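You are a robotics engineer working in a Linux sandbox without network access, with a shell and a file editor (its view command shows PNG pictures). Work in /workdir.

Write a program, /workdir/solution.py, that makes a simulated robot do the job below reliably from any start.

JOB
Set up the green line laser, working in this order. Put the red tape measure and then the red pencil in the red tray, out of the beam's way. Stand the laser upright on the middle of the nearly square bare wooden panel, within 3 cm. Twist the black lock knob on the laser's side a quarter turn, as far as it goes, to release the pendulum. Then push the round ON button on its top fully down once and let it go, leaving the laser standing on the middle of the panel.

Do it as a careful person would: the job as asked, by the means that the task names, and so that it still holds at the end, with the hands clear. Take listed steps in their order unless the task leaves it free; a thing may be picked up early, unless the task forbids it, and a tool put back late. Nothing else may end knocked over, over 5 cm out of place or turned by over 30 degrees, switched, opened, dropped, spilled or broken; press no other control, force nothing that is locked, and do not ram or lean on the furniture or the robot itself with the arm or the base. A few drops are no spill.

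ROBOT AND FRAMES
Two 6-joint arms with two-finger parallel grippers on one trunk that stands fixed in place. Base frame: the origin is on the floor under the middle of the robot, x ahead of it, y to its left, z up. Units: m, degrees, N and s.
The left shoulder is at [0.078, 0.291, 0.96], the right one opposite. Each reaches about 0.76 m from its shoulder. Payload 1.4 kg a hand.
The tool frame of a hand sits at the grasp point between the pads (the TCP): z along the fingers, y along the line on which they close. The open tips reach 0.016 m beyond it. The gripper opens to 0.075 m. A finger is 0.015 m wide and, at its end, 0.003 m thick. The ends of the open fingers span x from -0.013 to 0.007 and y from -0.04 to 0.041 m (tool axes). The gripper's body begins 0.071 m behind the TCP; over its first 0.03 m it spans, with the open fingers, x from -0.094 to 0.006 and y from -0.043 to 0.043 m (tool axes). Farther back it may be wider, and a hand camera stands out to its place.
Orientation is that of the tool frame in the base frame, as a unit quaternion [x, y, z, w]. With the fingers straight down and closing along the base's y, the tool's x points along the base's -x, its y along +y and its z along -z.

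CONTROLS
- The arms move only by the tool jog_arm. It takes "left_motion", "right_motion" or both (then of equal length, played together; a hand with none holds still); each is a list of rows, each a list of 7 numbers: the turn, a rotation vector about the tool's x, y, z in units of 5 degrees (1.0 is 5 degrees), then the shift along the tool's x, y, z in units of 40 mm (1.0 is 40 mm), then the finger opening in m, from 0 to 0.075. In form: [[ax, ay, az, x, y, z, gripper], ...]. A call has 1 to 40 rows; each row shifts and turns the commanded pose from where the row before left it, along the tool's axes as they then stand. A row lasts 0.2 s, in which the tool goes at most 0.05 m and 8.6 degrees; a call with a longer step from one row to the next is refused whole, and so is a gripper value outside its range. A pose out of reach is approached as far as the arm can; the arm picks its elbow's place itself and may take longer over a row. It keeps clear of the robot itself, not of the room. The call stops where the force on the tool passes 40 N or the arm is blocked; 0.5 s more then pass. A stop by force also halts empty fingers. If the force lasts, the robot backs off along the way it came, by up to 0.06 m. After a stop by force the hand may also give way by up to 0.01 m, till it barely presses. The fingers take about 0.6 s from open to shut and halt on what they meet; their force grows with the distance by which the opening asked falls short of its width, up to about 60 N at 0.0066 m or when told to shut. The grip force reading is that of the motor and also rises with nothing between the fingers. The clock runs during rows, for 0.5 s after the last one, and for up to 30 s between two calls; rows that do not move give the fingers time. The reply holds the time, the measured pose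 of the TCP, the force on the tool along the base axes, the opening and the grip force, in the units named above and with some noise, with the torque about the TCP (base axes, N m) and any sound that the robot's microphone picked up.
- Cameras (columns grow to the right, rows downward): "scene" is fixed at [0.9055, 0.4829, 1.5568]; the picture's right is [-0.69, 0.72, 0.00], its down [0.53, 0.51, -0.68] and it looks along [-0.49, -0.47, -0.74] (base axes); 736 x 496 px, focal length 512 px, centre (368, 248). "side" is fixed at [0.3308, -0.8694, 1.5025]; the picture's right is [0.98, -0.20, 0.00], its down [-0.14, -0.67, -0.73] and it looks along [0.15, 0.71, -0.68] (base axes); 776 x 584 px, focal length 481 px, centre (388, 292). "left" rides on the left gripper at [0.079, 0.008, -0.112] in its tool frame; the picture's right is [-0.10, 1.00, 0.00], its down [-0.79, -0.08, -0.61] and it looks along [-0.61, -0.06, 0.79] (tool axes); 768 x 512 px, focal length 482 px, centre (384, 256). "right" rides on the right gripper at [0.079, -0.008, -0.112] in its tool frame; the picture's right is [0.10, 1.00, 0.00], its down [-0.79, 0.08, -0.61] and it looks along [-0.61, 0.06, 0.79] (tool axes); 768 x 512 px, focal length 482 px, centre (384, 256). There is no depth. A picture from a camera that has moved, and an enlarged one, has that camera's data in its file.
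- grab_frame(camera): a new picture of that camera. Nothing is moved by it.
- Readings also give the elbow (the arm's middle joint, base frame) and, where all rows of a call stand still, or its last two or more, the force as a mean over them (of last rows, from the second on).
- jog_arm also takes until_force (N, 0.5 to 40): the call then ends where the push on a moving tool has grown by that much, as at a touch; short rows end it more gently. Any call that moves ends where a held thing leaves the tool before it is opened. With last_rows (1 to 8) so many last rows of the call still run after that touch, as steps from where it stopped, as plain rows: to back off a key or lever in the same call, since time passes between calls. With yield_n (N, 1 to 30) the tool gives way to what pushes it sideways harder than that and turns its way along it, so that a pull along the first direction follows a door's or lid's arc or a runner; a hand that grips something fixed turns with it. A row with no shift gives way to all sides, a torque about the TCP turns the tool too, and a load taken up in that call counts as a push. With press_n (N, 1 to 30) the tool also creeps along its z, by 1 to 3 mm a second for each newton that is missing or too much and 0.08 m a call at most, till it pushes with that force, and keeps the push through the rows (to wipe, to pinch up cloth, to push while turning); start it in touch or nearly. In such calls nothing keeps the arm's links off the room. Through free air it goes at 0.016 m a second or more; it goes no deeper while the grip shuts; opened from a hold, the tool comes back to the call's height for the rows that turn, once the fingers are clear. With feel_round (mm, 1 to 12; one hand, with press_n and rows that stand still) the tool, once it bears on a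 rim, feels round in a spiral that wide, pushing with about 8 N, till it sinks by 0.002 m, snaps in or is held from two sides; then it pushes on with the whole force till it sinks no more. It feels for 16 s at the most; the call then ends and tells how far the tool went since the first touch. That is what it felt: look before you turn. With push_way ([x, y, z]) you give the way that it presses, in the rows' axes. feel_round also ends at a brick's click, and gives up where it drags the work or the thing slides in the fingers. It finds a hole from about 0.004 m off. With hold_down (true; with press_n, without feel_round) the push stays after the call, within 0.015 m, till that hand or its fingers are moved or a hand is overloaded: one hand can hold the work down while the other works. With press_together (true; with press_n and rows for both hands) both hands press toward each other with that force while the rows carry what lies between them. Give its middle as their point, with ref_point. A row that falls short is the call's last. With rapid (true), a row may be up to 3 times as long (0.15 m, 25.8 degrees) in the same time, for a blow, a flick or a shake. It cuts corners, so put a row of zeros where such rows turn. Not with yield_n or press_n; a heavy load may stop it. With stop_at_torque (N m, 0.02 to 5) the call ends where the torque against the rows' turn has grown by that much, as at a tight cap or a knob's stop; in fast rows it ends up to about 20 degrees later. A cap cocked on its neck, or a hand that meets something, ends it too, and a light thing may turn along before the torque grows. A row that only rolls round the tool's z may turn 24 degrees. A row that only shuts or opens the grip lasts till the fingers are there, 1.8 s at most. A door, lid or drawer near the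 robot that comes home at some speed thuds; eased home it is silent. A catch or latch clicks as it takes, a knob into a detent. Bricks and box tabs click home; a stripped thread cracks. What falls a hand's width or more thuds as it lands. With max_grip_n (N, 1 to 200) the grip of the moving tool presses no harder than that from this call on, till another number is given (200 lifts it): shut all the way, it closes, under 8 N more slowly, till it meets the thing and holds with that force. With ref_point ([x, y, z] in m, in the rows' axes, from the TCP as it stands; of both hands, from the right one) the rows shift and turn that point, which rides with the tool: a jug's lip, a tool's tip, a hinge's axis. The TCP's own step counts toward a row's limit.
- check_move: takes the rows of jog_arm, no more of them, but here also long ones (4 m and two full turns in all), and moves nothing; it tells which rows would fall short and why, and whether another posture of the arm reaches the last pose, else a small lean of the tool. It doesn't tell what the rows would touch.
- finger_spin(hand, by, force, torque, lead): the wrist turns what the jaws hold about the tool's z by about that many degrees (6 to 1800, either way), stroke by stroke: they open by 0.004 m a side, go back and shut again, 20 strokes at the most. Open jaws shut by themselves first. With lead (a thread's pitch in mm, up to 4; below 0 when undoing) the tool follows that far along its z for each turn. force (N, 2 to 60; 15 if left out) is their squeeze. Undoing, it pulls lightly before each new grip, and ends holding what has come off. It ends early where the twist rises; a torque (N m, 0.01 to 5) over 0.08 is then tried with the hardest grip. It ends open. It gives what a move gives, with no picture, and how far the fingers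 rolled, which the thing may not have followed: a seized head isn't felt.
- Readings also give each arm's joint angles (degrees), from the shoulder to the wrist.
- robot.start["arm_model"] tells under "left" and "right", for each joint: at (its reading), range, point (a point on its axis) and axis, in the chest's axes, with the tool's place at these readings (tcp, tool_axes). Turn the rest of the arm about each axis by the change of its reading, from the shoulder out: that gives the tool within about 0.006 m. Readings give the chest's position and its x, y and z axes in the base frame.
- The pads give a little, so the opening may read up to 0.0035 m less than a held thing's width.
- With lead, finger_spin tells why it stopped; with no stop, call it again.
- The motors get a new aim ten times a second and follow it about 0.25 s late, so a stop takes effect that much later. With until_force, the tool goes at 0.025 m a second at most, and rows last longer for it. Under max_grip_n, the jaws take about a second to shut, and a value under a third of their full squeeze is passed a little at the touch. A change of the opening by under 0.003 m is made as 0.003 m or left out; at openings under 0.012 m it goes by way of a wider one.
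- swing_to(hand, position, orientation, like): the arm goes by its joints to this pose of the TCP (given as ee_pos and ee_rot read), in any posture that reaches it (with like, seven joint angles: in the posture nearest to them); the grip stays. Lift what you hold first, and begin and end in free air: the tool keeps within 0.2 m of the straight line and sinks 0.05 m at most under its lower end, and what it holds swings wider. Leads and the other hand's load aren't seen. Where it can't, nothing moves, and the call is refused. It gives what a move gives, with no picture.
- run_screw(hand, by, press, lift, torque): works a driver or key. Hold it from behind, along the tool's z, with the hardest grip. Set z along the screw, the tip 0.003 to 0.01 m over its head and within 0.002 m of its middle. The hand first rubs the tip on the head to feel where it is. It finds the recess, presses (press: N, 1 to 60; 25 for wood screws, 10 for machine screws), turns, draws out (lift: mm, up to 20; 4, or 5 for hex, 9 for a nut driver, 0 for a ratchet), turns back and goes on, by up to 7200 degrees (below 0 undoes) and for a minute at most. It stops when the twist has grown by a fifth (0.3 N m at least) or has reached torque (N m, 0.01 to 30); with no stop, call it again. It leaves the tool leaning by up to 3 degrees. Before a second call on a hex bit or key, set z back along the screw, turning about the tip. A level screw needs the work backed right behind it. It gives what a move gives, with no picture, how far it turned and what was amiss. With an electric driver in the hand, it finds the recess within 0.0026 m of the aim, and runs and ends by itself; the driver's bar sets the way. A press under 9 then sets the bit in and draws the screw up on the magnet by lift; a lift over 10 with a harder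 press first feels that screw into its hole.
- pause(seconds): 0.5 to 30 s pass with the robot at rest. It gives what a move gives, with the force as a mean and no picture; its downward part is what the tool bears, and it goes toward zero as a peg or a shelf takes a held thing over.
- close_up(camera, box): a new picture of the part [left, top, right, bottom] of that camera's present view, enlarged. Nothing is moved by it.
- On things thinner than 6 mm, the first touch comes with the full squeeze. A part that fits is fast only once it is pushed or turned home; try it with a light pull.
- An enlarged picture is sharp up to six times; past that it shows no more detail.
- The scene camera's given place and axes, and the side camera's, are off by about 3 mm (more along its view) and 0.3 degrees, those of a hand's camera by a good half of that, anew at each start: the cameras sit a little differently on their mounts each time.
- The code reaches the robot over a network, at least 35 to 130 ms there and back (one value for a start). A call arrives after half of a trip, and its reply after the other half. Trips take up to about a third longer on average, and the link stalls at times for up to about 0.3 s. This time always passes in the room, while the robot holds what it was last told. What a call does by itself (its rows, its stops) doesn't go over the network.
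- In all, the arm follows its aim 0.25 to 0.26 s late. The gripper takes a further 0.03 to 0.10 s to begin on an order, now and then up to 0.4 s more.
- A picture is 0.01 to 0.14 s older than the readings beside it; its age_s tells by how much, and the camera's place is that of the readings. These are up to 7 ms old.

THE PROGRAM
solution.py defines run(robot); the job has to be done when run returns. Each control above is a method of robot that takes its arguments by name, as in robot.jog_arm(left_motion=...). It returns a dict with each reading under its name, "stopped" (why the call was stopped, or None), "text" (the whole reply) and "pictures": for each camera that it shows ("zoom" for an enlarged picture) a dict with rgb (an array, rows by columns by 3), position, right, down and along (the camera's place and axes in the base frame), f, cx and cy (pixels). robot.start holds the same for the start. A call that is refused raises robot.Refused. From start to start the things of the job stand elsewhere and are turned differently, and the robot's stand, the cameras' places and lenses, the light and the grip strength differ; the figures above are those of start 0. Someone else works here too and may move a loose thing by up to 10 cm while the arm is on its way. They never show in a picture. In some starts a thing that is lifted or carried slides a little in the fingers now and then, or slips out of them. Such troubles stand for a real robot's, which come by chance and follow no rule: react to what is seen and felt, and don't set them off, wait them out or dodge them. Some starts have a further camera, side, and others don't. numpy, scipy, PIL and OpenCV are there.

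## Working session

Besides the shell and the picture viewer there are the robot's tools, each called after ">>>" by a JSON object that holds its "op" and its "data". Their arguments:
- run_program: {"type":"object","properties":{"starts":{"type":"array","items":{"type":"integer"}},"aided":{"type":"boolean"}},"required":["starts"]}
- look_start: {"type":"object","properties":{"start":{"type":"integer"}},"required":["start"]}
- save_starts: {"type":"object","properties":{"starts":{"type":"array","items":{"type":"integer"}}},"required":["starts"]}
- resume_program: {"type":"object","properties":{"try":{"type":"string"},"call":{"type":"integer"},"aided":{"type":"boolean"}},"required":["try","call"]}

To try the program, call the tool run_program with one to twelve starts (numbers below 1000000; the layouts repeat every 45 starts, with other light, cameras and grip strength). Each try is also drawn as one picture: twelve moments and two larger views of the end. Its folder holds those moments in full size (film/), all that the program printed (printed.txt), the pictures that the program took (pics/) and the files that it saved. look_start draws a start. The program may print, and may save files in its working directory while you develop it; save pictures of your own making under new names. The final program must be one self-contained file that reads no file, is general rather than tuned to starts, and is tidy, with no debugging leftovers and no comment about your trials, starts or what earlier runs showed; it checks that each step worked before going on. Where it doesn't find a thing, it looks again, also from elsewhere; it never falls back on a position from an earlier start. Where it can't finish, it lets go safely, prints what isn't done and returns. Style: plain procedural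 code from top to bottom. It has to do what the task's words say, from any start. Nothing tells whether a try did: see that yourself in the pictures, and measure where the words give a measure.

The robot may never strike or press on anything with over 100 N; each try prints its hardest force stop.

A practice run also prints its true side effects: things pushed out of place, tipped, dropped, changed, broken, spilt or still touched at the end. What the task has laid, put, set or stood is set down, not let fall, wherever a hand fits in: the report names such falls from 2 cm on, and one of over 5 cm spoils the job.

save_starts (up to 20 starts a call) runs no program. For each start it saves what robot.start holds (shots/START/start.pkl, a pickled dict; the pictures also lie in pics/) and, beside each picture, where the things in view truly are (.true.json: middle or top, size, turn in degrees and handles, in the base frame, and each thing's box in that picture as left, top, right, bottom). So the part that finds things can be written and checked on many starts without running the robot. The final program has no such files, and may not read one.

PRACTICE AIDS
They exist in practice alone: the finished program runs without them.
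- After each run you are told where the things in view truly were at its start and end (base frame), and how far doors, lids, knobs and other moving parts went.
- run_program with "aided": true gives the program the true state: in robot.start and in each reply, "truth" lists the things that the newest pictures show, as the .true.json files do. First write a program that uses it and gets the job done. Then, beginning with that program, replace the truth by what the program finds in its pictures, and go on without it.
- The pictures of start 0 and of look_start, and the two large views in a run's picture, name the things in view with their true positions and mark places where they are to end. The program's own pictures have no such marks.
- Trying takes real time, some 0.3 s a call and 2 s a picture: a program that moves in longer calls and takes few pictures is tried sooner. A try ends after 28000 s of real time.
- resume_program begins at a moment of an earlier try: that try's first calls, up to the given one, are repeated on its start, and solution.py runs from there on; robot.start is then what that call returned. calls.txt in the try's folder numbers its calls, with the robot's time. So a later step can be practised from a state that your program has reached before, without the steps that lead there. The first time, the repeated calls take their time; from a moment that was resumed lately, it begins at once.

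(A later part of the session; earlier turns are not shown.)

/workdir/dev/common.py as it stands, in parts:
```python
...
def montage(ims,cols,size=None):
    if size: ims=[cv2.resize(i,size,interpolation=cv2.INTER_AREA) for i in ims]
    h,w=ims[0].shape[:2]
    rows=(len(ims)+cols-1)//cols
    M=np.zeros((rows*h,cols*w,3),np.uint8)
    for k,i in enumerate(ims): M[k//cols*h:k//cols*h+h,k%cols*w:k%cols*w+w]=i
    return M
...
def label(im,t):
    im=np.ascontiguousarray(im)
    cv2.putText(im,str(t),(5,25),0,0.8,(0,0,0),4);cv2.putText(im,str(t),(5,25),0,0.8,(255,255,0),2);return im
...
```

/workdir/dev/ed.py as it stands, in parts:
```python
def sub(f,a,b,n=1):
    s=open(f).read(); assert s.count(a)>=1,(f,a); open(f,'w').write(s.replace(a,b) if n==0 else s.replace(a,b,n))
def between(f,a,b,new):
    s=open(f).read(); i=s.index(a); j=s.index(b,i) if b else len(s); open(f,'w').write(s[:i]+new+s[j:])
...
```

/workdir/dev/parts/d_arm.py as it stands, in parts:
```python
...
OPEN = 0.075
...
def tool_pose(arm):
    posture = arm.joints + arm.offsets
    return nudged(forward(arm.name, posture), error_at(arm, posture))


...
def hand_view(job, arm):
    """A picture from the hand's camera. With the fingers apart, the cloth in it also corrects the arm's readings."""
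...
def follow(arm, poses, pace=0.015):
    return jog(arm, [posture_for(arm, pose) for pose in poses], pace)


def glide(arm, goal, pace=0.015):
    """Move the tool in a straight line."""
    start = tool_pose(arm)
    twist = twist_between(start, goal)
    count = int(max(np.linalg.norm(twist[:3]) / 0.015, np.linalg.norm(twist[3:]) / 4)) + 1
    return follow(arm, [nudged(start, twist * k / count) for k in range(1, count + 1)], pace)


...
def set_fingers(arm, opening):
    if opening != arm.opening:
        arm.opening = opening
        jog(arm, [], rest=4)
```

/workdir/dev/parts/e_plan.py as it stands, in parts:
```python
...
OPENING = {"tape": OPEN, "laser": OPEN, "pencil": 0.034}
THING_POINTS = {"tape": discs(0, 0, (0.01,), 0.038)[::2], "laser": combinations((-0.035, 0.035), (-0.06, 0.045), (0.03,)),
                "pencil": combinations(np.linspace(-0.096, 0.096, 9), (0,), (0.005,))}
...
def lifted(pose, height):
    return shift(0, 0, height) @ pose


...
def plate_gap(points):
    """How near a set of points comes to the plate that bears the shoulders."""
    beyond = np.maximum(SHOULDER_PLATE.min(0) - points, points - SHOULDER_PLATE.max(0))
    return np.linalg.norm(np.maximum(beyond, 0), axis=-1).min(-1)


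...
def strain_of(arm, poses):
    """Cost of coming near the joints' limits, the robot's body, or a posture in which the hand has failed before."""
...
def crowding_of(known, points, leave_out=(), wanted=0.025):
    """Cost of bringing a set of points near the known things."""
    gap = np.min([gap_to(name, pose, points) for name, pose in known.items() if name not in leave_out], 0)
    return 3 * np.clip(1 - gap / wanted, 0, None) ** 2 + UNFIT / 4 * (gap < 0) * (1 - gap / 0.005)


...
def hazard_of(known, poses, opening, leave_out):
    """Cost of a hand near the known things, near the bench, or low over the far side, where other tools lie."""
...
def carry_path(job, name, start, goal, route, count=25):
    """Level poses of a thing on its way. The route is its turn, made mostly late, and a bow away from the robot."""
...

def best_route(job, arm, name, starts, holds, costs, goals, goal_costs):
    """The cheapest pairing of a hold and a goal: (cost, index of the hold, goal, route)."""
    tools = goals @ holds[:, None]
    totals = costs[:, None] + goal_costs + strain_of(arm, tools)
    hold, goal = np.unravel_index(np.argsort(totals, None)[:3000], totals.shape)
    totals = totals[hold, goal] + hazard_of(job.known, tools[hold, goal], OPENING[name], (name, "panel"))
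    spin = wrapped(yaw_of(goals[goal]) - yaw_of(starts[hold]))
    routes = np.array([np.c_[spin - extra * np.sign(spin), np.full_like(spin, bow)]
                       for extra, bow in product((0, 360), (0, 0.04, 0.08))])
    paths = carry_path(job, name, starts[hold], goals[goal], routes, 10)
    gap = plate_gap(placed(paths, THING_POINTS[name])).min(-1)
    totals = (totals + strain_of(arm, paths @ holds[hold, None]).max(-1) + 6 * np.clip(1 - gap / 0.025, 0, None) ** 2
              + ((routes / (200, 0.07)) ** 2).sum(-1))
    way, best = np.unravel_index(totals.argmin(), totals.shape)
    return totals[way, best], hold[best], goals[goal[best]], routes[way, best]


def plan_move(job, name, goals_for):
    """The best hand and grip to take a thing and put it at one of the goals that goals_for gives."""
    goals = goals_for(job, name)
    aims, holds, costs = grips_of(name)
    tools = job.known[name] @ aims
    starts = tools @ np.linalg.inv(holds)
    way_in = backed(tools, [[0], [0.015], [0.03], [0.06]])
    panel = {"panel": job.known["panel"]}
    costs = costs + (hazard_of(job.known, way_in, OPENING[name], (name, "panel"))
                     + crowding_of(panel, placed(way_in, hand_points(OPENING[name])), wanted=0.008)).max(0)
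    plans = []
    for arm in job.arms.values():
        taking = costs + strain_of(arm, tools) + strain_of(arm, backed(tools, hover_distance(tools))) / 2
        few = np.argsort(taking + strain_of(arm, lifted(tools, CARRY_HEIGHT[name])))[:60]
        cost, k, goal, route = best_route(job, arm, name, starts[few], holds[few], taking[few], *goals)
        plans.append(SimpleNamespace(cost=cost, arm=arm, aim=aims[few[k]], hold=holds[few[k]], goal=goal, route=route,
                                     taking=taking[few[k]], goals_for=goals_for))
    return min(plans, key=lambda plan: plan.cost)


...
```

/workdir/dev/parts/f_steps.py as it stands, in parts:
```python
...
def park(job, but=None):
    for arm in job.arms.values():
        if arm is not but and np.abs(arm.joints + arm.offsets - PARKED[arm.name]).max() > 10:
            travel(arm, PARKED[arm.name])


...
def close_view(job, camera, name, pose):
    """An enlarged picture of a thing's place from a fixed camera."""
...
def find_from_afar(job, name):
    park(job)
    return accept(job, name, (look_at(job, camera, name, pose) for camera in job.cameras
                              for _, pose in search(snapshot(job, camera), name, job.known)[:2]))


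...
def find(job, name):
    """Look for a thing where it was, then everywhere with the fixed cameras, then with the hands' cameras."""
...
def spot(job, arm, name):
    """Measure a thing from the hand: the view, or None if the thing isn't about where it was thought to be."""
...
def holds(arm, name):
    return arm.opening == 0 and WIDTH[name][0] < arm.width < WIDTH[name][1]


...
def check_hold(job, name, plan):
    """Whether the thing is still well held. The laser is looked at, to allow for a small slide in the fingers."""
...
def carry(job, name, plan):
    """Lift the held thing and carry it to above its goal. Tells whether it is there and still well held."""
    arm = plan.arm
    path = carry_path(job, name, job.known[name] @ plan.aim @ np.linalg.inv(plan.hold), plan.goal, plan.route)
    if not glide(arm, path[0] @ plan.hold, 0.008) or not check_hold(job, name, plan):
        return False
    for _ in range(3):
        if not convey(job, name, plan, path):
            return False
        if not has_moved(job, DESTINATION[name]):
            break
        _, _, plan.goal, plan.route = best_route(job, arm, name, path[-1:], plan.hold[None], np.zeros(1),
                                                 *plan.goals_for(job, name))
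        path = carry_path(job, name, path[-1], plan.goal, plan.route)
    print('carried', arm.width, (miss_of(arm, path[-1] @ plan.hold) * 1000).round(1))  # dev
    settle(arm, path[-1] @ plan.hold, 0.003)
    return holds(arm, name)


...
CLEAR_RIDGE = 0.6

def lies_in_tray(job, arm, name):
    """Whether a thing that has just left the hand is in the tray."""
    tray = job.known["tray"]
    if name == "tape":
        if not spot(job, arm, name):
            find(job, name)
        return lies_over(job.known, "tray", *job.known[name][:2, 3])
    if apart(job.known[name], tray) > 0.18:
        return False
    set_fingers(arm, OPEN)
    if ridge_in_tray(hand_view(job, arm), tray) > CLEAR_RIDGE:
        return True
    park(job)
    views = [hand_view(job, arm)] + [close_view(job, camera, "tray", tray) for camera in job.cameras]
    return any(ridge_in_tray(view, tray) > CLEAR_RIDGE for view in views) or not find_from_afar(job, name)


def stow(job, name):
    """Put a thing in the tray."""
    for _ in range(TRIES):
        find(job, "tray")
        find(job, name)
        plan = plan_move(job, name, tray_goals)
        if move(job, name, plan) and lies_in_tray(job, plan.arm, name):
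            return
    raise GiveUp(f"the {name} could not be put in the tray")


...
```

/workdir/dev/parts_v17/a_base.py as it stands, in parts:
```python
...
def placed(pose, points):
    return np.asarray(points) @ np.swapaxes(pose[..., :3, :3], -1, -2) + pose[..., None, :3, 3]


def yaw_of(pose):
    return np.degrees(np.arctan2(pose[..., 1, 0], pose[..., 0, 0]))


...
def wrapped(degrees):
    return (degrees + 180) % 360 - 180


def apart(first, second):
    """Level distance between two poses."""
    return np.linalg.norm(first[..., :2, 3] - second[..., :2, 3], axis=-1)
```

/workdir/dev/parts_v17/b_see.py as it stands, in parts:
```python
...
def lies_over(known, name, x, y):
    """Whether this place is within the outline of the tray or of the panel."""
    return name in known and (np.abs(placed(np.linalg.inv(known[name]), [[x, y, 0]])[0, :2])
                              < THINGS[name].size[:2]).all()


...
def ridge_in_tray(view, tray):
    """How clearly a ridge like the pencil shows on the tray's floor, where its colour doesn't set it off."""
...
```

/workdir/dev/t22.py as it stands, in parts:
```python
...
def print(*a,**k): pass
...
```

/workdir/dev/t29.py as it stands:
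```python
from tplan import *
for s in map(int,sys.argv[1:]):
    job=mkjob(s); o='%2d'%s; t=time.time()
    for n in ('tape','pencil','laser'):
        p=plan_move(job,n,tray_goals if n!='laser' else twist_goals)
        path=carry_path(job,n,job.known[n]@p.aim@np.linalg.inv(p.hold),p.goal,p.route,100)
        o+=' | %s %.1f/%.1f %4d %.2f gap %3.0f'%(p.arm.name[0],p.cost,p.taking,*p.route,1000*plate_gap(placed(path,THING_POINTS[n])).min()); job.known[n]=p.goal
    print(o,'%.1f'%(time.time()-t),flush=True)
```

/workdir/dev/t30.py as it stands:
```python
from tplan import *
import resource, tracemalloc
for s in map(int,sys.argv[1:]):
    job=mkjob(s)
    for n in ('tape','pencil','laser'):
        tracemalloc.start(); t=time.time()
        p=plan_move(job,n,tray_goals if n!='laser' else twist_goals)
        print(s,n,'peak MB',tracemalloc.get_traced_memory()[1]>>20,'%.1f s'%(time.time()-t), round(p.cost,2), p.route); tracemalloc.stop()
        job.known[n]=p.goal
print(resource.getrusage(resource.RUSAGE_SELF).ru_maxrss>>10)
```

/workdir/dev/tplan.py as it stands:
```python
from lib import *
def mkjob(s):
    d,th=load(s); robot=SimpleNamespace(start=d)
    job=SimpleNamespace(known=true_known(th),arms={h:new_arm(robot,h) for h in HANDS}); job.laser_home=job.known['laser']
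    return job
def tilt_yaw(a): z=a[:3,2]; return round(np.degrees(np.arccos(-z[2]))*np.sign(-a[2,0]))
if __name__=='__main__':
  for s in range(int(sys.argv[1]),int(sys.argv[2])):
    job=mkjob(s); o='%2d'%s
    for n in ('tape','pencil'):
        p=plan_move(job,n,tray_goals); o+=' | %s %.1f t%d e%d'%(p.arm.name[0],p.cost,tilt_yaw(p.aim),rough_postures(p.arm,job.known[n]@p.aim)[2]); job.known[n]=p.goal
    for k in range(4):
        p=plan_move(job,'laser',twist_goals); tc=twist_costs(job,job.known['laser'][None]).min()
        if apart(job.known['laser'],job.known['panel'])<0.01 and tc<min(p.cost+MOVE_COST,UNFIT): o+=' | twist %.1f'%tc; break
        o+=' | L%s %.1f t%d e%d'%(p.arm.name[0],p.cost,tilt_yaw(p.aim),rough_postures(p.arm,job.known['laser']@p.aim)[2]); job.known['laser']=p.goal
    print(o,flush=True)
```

View /workdir/dev/z.png

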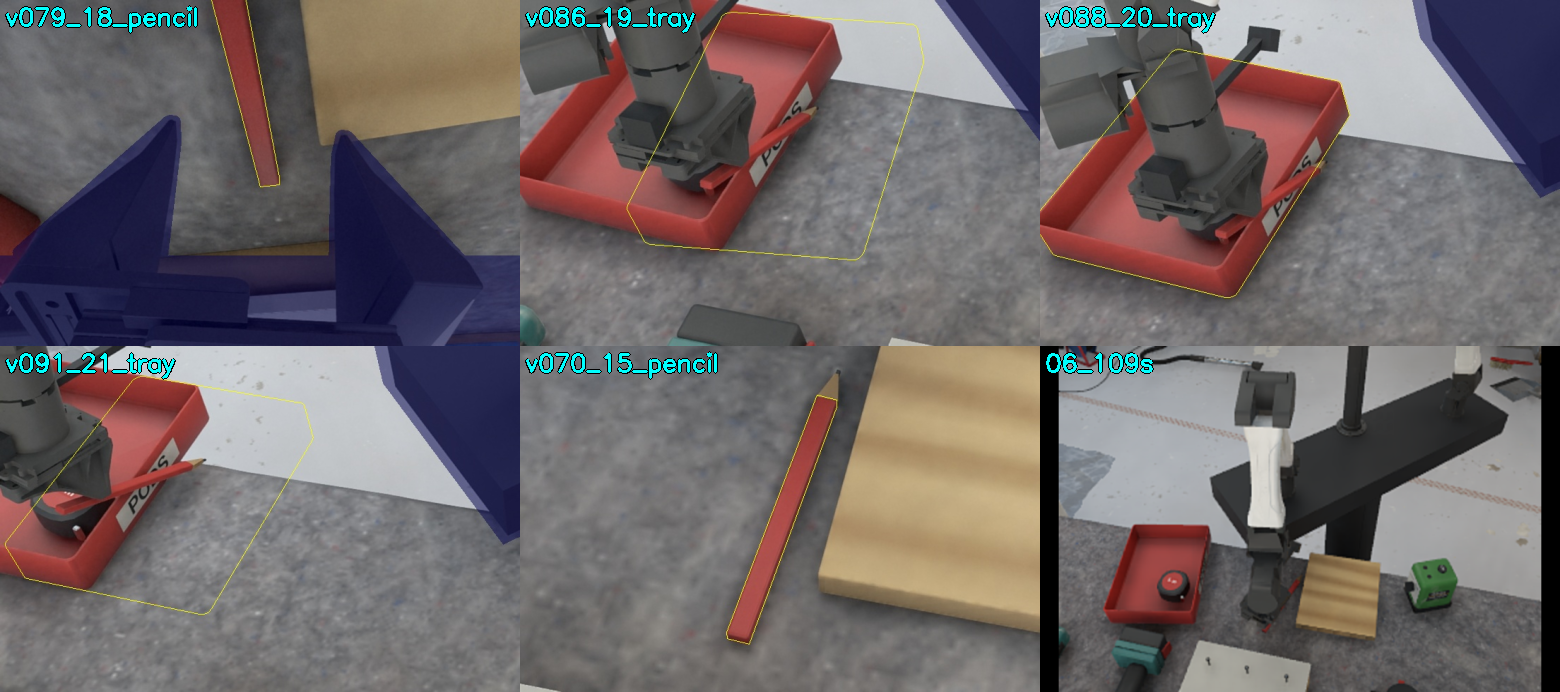

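```bash
cd /workdir/dev; cat > t31.py <<'E'
import cv2,numpy as np,glob,sys
from common import montage,label
d='../runs/032_start297/'
fs=[d+'pics/051_scene.png',d+'pics/071_scene.png',d+'film/06_109s.png',d+'pics/103_scene.png']
ims=[]
for f in fs:
    im=cv2.imread(f); print(im.shape); im=cv2.resize(im,(736,496)) if im.shape[1]!=736 else im
    im=im[200:480,60:600]; im=cv2.resize(im,None,fx=1.45,fy=1.45)
    for x in range(0,im.shape[1],50): im[:,x]=(im[:,x]*0.6+100).astype(np.uint8)
    for x in range(0,im.shape[0],50): im[x]=(im[x]*0.6+100).astype(np.uint8)
    ims.append(label(im,f[-14:]))
cv2.imwrite('z.png',montage(ims,2))
E
python t31.py; python - <<'E'
import sys; sys.path.insert(0,'/workdir/dev')
import os; os.chdir('/workdir/dev')
from tplan import *
job=mkjob(27)
for n in ('tape','pencil'):
    p=plan_move(job,n,tray_goals)
    print(n, job.known[n][:3,3], yaw_of(job.known[n]), 'aim',p.aim[:3,3].round(3), tilt_yaw(p.aim), p.route, p.goal[:3,3], yaw_of(p.goal))
    path=carry_path(job,n,job.known[n]@p.aim@np.linalg.inv(p.hold),p.goal,p.route,12)
    print((1000*plate_gap(placed(path,THING_POINTS[n]))).round())
    print(placed(path,THING_POINTS[n][[0,-1]]).reshape(12,-1).round(3))
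    job.known[n]=p.goal
print({k:(v[:3,3],yaw_of(v)) for k,v in job.known.items()})
E
```

```text
(496, 736, 3)
(496, 736, 3)
(400, 640, 3)
(496, 736, 3)
tape [ 0.184 -0.464  0.72 ] 78.0 aim [0.    0.    0.021] 0 [-52.     0.08] [ 0.0816 -0.624   0.724 ] 25.999999999999964
[ 15.  40.  62.  82.  99. 113. 123. 132. 138. 142. 144. 146.]
[[ 0.211 -0.442  0.81   0.229 -0.451  0.81 ]
 [ 0.218 -0.469  0.81   0.235 -0.478  0.81 ]
 [ 0.223 -0.494  0.81   0.239 -0.504  0.81 ]
 [ 0.225 -0.517  0.81   0.241 -0.528  0.81 ]
 [ 0.224 -0.537  0.81   0.239 -0.55   0.81 ]
 [ 0.219 -0.554  0.81   0.233 -0.568  0.81 ]
 [ 0.21  -0.568  0.81   0.223 -0.584  0.81 ]
 [ 0.197 -0.58   0.81   0.208 -0.596  0.81 ]
 [ 0.181 -0.589  0.81   0.19  -0.606  0.81 ]
 [ 0.161 -0.596  0.81   0.169 -0.614  0.81 ]
 [ 0.139 -0.602  0.81   0.145 -0.621  0.81 ]
 [ 0.116 -0.607  0.81   0.12  -0.627  0.81 ]]
pencil [ 0.245 -0.422  0.72 ] 131.0 aim [-0.05   0.     0.016] 20 [30.    0.08] [ 0.0054 -0.6655  0.724 ] 146.0
[ 63.  53.  39.  23.  35.  62.  86. 107. 125. 142. 157. 172.]
[[ 0.317 -0.517  0.805  0.233 -0.344  0.805]
 [ 0.311 -0.55   0.805  0.223 -0.379  0.805]
 [ 0.303 -0.581  0.805  0.209 -0.414  0.805]
 [ 0.293 -0.609  0.805  0.193 -0.446  0.805]
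 [ 0.279 -0.634  0.805  0.172 -0.475  0.805]
 [ 0.262 -0.656  0.805  0.147 -0.502  0.805]
 [ 0.24  -0.674  0.805  0.118 -0.526  0.805]
 [ 0.215 -0.688  0.805  0.085 -0.547  0.805]
 [ 0.186 -0.699  0.805  0.048 -0.565  0.805]
 [ 0.154 -0.707  0.805  0.009 -0.582  0.805]
 [ 0.12  -0.714  0.805 -0.032 -0.597  0.805]
 [ 0.085 -0.719  0.805 -0.074 -0.612  0.805]]
{'tray': (array([ 0.03 , -0.629,  0.72 ]), np.float64(146.0)), 'panel': (array([ 0.292, -0.303,  0.72 ]), np.float64(45.0)), 'laser': (array([ 0.427, -0.12 ,  0.72 ]), np.float64(-22.0)), 'tape': (array([ 0.0816, -0.624 ,  0.724 ]), np.float64(25.999999999999964)), 'pencil': (array([ 0.0054, -0.6655,  0.724 ]), np.float64(146.0))}
```

View /workdir/dev/z.png

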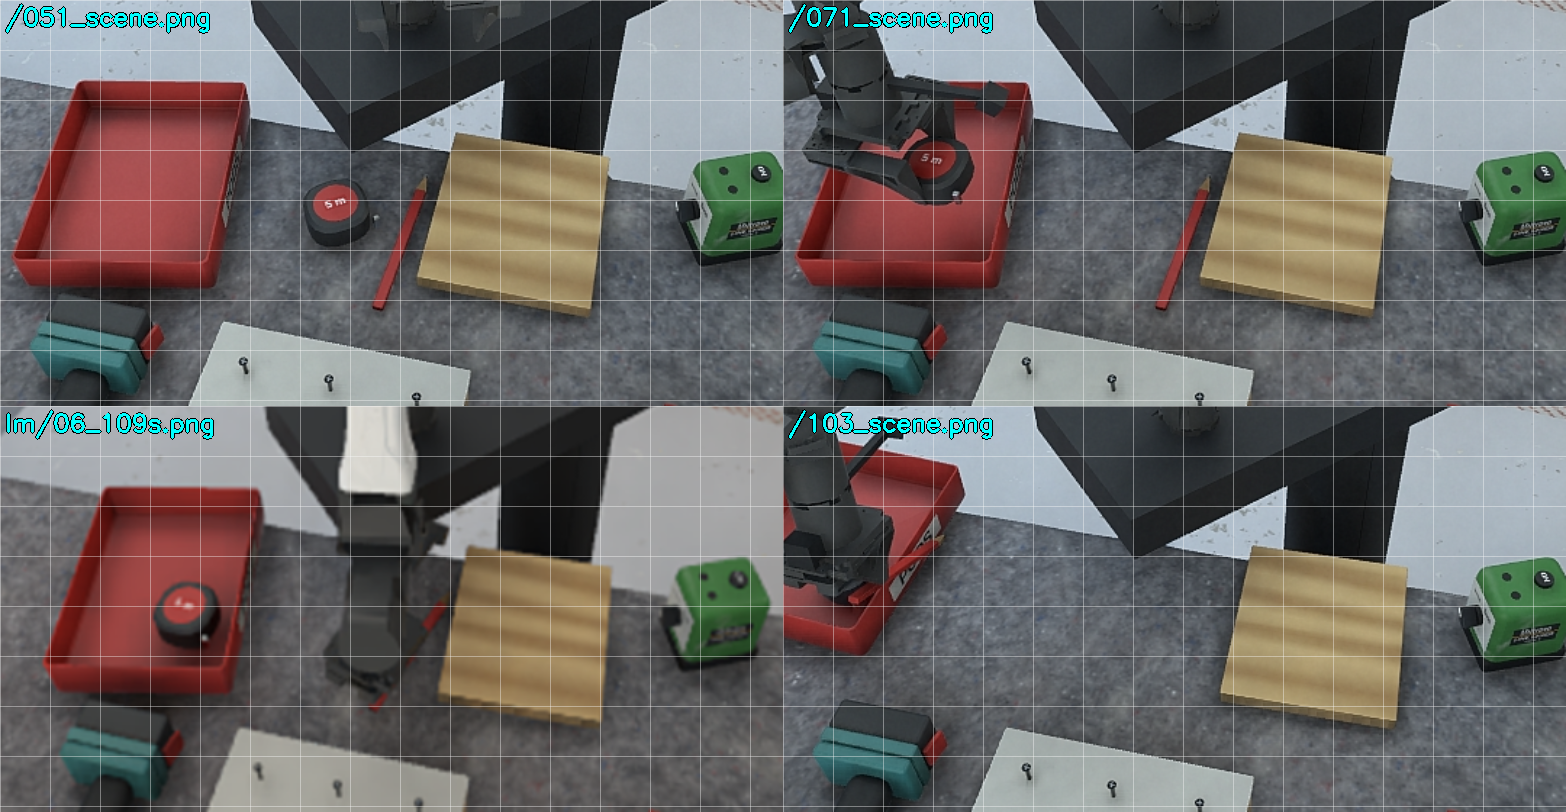

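```bash
cd /workdir/runs; for f in 0[12]*/dev.txt 03*/dev.txt; do awk -v f=${f%/*} '/\] plan /{p=$3} /left the tool/{n=4; print f, p, $1, $6,$7; next} n>0 && /(confirm|ridge)/{print "      ", substr($0,1,110); n=0}' $f; done | cut -c1-150 | tail -90
```

```text
011_start45 tape [50] 12 (right
       [52] confirm scene tape 1.0 [ 0.5164 -0.2081  0.72  ] 5.3
011_start45 tape [62] 9 (right
       [64] confirm scene tape 0.96 [ 0.509  -0.2107  0.72  ] 5.9
015_start99 laser [111] 6 (left
       [115] confirm panel f1689 1.0 [ 0.  0.  0. -0.] [ 0.5411 -0.0483] 0.7209 -6.6
015_start99 laser [132] 7 (left
       [136] confirm panel f1689 1.0 [-0. -0.  0. -0.] [ 0.5411 -0.0483] 0.7209 -6.6
024_start157 tape [55] 8 (right
       [59] confirm tape f482 0.81 [ -6.1  -2.  -49.5  11. ] [ 0.5621 -0.1795] 0.723 63.1
024_start99 tape [66] 6 (right
       [70] confirm tape f482 1.0 [ -5.   -1.3 -40.5   7.5] [ 0.4464 -0.2404] 0.7203 77.6
027_start141 laser [108] 8 (left
       [112] confirm panel f2177 0.95 [-0. -0.  0. -0.] [ 0.5701 -0.0069] 0.7168 -0.7
027_start153 tape [53] 8 (right
       [57] confirm tape f482 0.58 [ -9.5  -1.3 -46.9 -79.1] [ 0.5178 -0.1979] 0.7212 -83.6
028_start321 laser [120] 5 (left
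       [124] confirm panel f1618 1.0 [0. 0. 0. 0.] [ 0.5714 -0.0102] 0.723 -0.8
032_start252 tape [54] 12 (right
       [58] confirm tape f482 1.0 [ 16.2  -4.6 -83.7   8.6] [ 0.2204 -0.4877] 0.7256 85.6
```

```bash
cd /workdir/dev; cp -r parts parts_v18; export OMP_NUM_THREADS=1; cat ed.py; python - <<'E'
from ed import *
between(P,'def best_route(','def plan_move(','''def route_costs(job, arm, name, starts, holds, goals):
    """The ways from each start to its goal and their costs, by way and start."""
    spin = wrapped(yaw_of(goals) - yaw_of(starts))
    routes = np.array([np.c_[spin - extra * np.sign(spin), np.full_like(spin, bow)]
                       for extra, bow in product((0, 360), (0, 0.04, 0.08))])
    paths = carry_path(job, name, starts, goals, routes, 10)
    gap = plate_gap(placed(paths, THING_POINTS[name])).min(-1)
    return routes, (strain_of(arm, paths @ holds[:, None]).max(-1) + 6 * np.clip(1 - gap / 0.025, 0, None) ** 2
                    + ((routes / (200, 0.07)) ** 2).sum(-1))


def best_route(job, arm, name, starts, holds, costs, goals, goal_costs):
    """The cheapest pairing of a hold and a goal: (cost, index of the hold, goal, route)."""
    bounds = costs[:, None] + goal_costs + np.array([strain_of(arm, goals @ hold) for hold in holds])
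    order = np.argsort(bounds, None)[:3000]
    best = (np.inf,)
    for first in range(0, len(order), 200):
        hold, goal = np.unravel_index(order[first:first + 200], bounds.shape)
        if bounds[hold[0], goal[0]] > best[0]:
            break
        routes, totals = route_costs(job, arm, name, starts[hold], holds[hold], goals[goal])
        totals += bounds[hold, goal] + hazard_of(job.known, goals[goal] @ holds[hold], OPENING[name], (name, "panel"))
        way, k = np.unravel_index(totals.argmin(), totals.shape)
        best = min(best, (totals[way, k], hold[k], goals[goal[k]], routes[way, k]), key=first_of)
    return best


''')
sub(P,'''    plans = []
    for arm in job.arms.values():
        taking''','''    # The shutting fingers swing the thing into line with them, which must not press it against another.
    swung, unswung = (crowding_of(job.known, placed(poses, THING_POINTS[name]), (name,), 0.015)
                      for poses in (starts, job.known[name]))
    costs += np.maximum(swung - unswung, 0)
    plans = []
    for arm in job.arms.values():
        taking''')
sub(F,'''    if not glide(arm, path[0] @ plan.hold, 0.008) or not check_hold(job, name, plan):''','''    top = path[0] @ plan.hold
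    halfway = lifted(top, (tool_pose(arm) - top)[2, 3] / 2)
    if not follow(arm, [halfway, top], 0.008) or not check_hold(job, name, plan):''')
between(F,'def lies_in_tray(','def stow(','''def lies_in_tray(job, arm, name):
    """Whether a thing that has just left the hand is in the tray."""
    if name == "tape":
        if not spot(job, arm, name):
            find(job, name)
        return lies_over(job.known, "tray", *job.known[name][:2, 3])
    if apart(job.known[name], job.known["tray"]) > 0.18:
        return False
    set_fingers(arm, OPEN)
    views = [hand_view(job, arm)]
    park(job)
    find(job, "tray")
    tray = job.known["tray"]
    views += [close_view(job, camera, "tray", tray) for camera in job.cameras]
    return any(ridge_in_tray(view, tray) > CLEAR_RIDGE for view in views) or not find_from_afar(job, name)


''')
E
cat build.sh; sed -n 1,30p lib.py; ./build.sh; python t30.py 27 0; python t29.py $(seq 0 44)
```

```text
def sub(f,a,b,n=1):
    s=open(f).read(); assert s.count(a)>=1,(f,a); open(f,'w').write(s.replace(a,b) if n==0 else s.replace(a,b,n))
def between(f,a,b,new):
    s=open(f).read(); i=s.index(a); j=s.index(b,i) if b else len(s); open(f,'w').write(s[:i]+new+s[j:])
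A,B,C,D,P,F=['/workdir/dev/parts/'+n+'.py' for n in 'a_base b_see c_cloth d_arm e_plan f_steps'.split()]
#!/bin/bash
cd /workdir/dev
if [ "$1" = final ]; then cat parts/*.py | grep -v '  # dev$' | sed 's/  # say$//' > ../solution.py; else cat parts/*.py devtail.py | sed 's/^\( *\)print(\(.*\))  # say$/\1_b.print(\2)/' > ../solution.py; fi
python -m py_compile ../solution.py && wc -l ../solution.py
import glob,sys,time
from common import load,save,montage,label,np,runlog,runpics,rgb,rundir,pickle
for _f in sorted(glob.glob('/workdir/dev/parts/*.py')): exec(compile(open(_f).read(),_f,'exec'))
N={'tray':'coffee pod tray','panel':'bare wood panel','laser':'line laser','tape':'tape measure','pencil':"carpenter's pencil"}
def true_known(th): return {n:standing(*th[N[n]]['centre'][:2],0.72,th[N[n]]['yaw']) for n in N}
import functools,os
@functools.lru_cache(None)
def runinfo(dr):
    L=pickle.load(open(dr+'/log.pkl','rb'))
    return L,{c:cast_of(dict(rgb=cv2.imread(dr+'/pics/000_%s.png'%c)[...,::-1])) for c in L[0][2]['pictures']}
def cast_for(f,d):
    L,casts=runinfo(os.path.dirname(f))
    for c in ('scene','side'):
        if c in casts and np.linalg.norm(d['pose'][:3,3]-L[0][2]['pictures'][c]['position'])<0.04: return casts[c]
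    i=int(os.path.basename(f)[1:4])
    while L[i][0]!='grab_frame' or L[i][1]['camera'] not in HANDS: i-=1
    return casts[L[i][1]['camera']]
def replay(f):
    d=pickle.load(open(f,'rb')); im=cv2.imdecode(d['png'],1)
    v=view_of(dict(rgb=im,position=d['pose'][:3,3],right=d['pose'][:3,0],down=d['pose'][:3,1],along=d['pose'][:3,2],f=d['f'],cx=d['centre'][0]+.5,cy=d['centre'][1]+.5),cast_for(f,d))
    v.clear=np.unpackbits(d['clear'])[:im.shape[0]*im.shape[1]].reshape(im.shape[:2])>0
    return v,d
def crop(v,pt,r,n=400,draw=()):
    c=project(v,np.asarray(pt)); r=r*v.f/np.linalg.norm(pt-v.pose[:3,3]); k=2*r/n
    im=cv2.warpAffine((v.rgb**0.6*255).astype(np.uint8),np.array([[k,0,c[0]-r],[0,k,c[1]-r]]),(n,n),flags=cv2.INTER_CUBIC|cv2.WARP_INVERSE_MAP)
    for P,pts,col in draw: cv2.polylines(im,[((hull_of(v,P,pts)-(c-r))/k).round().astype(np.int32)],True,col,1)
    return im
1600 ../solution.py
27 tape peak MB 96 5.0 s 5.72 [-52.     0.08]
27 pencil peak MB 95 2.6 s 4.94 [-15.     0.08]
27 laser peak MB 38 0.6 s 2.92 [-173.    0.]
0 tape peak MB 18 0.6 s 0.22 [-5.  0.]
0 pencil peak MB 13 0.6 s 1.1 [-46.   0.]
0 laser peak MB 38 0.6 s 3.18 [-58.   0.]
206
 0 | r 0.2/0.1   -5 0.00 gap 304 | r 1.1/0.3  -46 0.00 gap 252 | l 3.2/0.3  -58 0.00 gap 321 1.6
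 1 | r 0.9/0.7   65 0.00 gap 291 | r 1.2/0.2  -99 0.00 gap 165 | l 1.7/0.2 -141 0.00 gap 256 1.2
 2 | r 1.0/0.5   19 0.00 gap 224 | r 0.7/0.4    0 0.00 gap 265 | l 1.3/0.9  -40 0.00 gap 264 1.5
 3 | r 0.4/0.3   23 0.00 gap 236 | r 2.1/0.8  -46 0.00 gap 287 | l 2.2/0.7 -107 0.00 gap 230 1.3
 4 | r 0.6/0.3   -8 0.00 gap 255 | r 2.0/1.4  -61 0.00 gap 220 | l 1.0/0.3    5 0.00 gap 228 1.5
 5 | r 0.7/0.1  -11 0.00 gap 336 | r 0.7/0.4   22 0.00 gap 218 | l 2.6/0.1  -27 0.00 gap 201 1.7
 6 | r 1.4/0.5  -51 0.00 gap 366 | r 0.8/0.5  -20 0.00 gap 263 | l 1.8/1.5   56 0.00 gap 334 1.6
 7 | r 0.3/0.1    1 0.00 gap 310 | r 1.0/0.2  -80 0.00 gap 197 | l 2.5/1.3   76 0.00 gap 239 1.5
 8 | r 0.7/0.5  -33 0.00 gap 304 | r 1.5/0.9   23 0.00 gap 181 | l 2.8/0.4    3 0.00 gap 262 1.4
 9 | r 0.3/0.2   11 0.00 gap 207 | r 1.4/0.5 -106 0.00 gap 238 | l 3.7/0.9 -132 0.00 gap 303 1.4
10 | r 1.2/0.5  -29 0.00 gap 267 | r 1.5/0.1  -21 0.00 gap 263 | l 0.3/0.1  -21 0.00 gap 298 1.6
11 | r 0.7/0.2   13 0.00 gap 205 | r 1.2/0.4  -37 0.00 gap 232 | l 1.8/0.9   64 0.00 gap 255 1.5
12 | r 0.5/0.4  -15 0.00 gap 230 | r 1.0/0.2   69 0.00 gap 147 | l 2.7/0.1  -91 0.00 gap 250 1.4
13 | r 0.8/0.6   49 0.00 gap 222 | r 1.1/0.2  -64 0.00 gap 275 | l 0.5/0.3   10 0.00 gap 247 1.5
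14 | r 1.0/0.3  -24 0.00 gap 307 | r 54.9/27.8  -45 0.00 gap 343 | l 0.4/0.1  -51 0.00 gap 292 1.8
15 | r 1.0/0.4    9 0.00 gap 267 | r 0.7/0.3   60 0.00 gap 199 | l 0.7/0.1   -1 0.00 gap 172 1.7
16 | r 0.3/0.1   20 0.00 gap 292 | r 1.1/0.4  -35 0.00 gap 252 | l 0.4/0.4   16 0.00 gap 262 1.4
17 | r 0.9/0.8    9 0.00 gap 261 | r 0.9/0.3  -79 0.00 gap 202 | l 0.5/0.0   28 0.00 gap 172 1.5
18 | r 0.7/0.1    2 0.00 gap 315 | r 0.8/0.5   25 0.00 gap 155 | l 2.2/0.5  148 0.00 gap 179 1.5
19 | r 1.1/0.5   17 0.00 gap 374 | r 1.0/0.5  -76 0.00 gap 260 | l 0.5/0.3  -45 0.00 gap 360 1.4
20 | r 0.2/0.1    4 0.00 gap 326 | r 1.3/0.5   32 0.00 gap 282 | l 2.1/1.7  -60 0.00 gap 351 1.2
21 | r 0.9/0.2  -70 0.00 gap 187 | r 1.0/0.2  -10 0.00 gap 215 | l 1.0/0.3   63 0.00 gap 186 1.6
22 | r 0.7/0.5   45 0.00 gap 325 | r 1.2/0.9   37 0.00 gap 300 | l 0.3/0.1   -6 0.00 gap 244 1.3
23 | r 0.8/0.3   10 0.00 gap 311 | r 0.8/0.4   43 0.00 gap 246 | l 1.3/0.4  -31 0.00 gap 217 1.3
24 | r 0.7/0.4   -9 0.00 gap 287 | r 1.1/0.4  -12 0.00 gap 187 | l 1.1/0.2 -100 0.00 gap 213 1.4
25 | r 0.8/0.2    7 0.00 gap 392 | r 0.7/0.3  -65 0.00 gap 296 | l 3.3/0.2 -109 0.00 gap 263 1.3
26 | r 0.6/0.2  -13 0.00 gap 186 | r 0.9/0.4   58 0.00 gap 188 | r 2.9/0.6   65 0.00 gap 180 1.6
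27 | r 5.7/2.8  -52 0.08 gap  15 | r 4.9/1.6  -15 0.08 gap  18 | r 2.9/0.3 -173 0.00 gap  77 7.3
28 | r 1.2/0.5   24 0.00 gap 262 | r 0.9/0.4  -87 0.00 gap 222 | l 1.1/0.5 -116 0.00 gap 199 1.5
29 | r 1.0/0.5   13 0.00 gap 322 | r 1.4/0.3   26 0.00 gap 272 | l 5.5/0.1  -82 0.00 gap 267 1.6
30 | r 1.1/0.5  -21 0.00 gap 264 | r 0.9/0.3    4 0.00 gap 171 | l 3.1/0.3   66 0.00 gap 234 1.6
31 | r 1.4/0.8  -15 0.00 gap 348 | r 0.9/0.4    4 0.00 gap 217 | l 4.2/0.8 -158 0.00 gap 312 1.6
32 | r 0.8/0.3    5 0.00 gap 315 | r 1.1/0.4  -38 0.00 gap 181 | l 0.4/0.1  -58 0.00 gap 258 1.4
33 | r 0.6/0.3   38 0.00 gap 228 | r 1.8/0.8   -5 0.00 gap 209 | l 1.4/0.1 -135 0.00 gap 172 1.4
34 | r 0.8/0.3   28 0.00 gap 279 | r 1.2/0.3   64 0.00 gap 198 | l 0.8/0.2    2 0.00 gap 175 1.7
35 | r 0.9/0.2  -20 0.00 gap 300 | r 1.3/0.1  -12 0.00 gap 284 | l 4.6/0.9  -79 0.00 gap 278 1.5
36 | r 0.4/0.3  -25 0.00 gap 236 | r 5.5/3.0   -3 0.00 gap 365 | l 3.9/0.5 -153 0.00 gap 211 1.2
37 | r 0.6/0.5  -28 0.00 gap 309 | r 5.4/2.4  -13 0.00 gap 355 | l 0.6/0.4   -5 0.00 gap 280 1.3
38 | r 0.9/0.4   14 0.00 gap 212 | r 0.7/0.4   12 0.00 gap 255 | l 1.2/0.8   74 0.00 gap 206 1.3
39 | r 1.2/0.7   20 0.00 gap 376 | r 0.8/0.4    4 0.00 gap 259 | l 0.6/0.4   55 0.00 gap 295 1.2
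40 | r 1.0/0.4  -24 0.00 gap 204 | r 1.5/0.9  -80 0.00 gap 221 | l 2.3/0.3  -40 0.00 gap 176 1.7
41 | r 0.2/0.1   -6 0.00 gap 264 | r 2.8/0.6  -40 0.00 gap 348 | l 0.5/0.4   34 0.00 gap 244 1.4
42 | r 0.8/0.6   -4 0.00 gap 267 | r 1.2/0.9   26 0.00 gap 138 | l 1.4/0.4  -35 0.00 gap 173 1.2
43 | r 0.8/0.3    2 0.00 gap 300 | r 0.7/0.4   20 0.00 gap 191 | l 0.8/0.5   27 0.00 gap 246 1.5
44 | r 0.8/0.3    0 0.00 gap 273 | r 0.7/0.4   30 0.00 gap 227 | l 0.4/0.2  -50 0.00 gap 247 1.4
```

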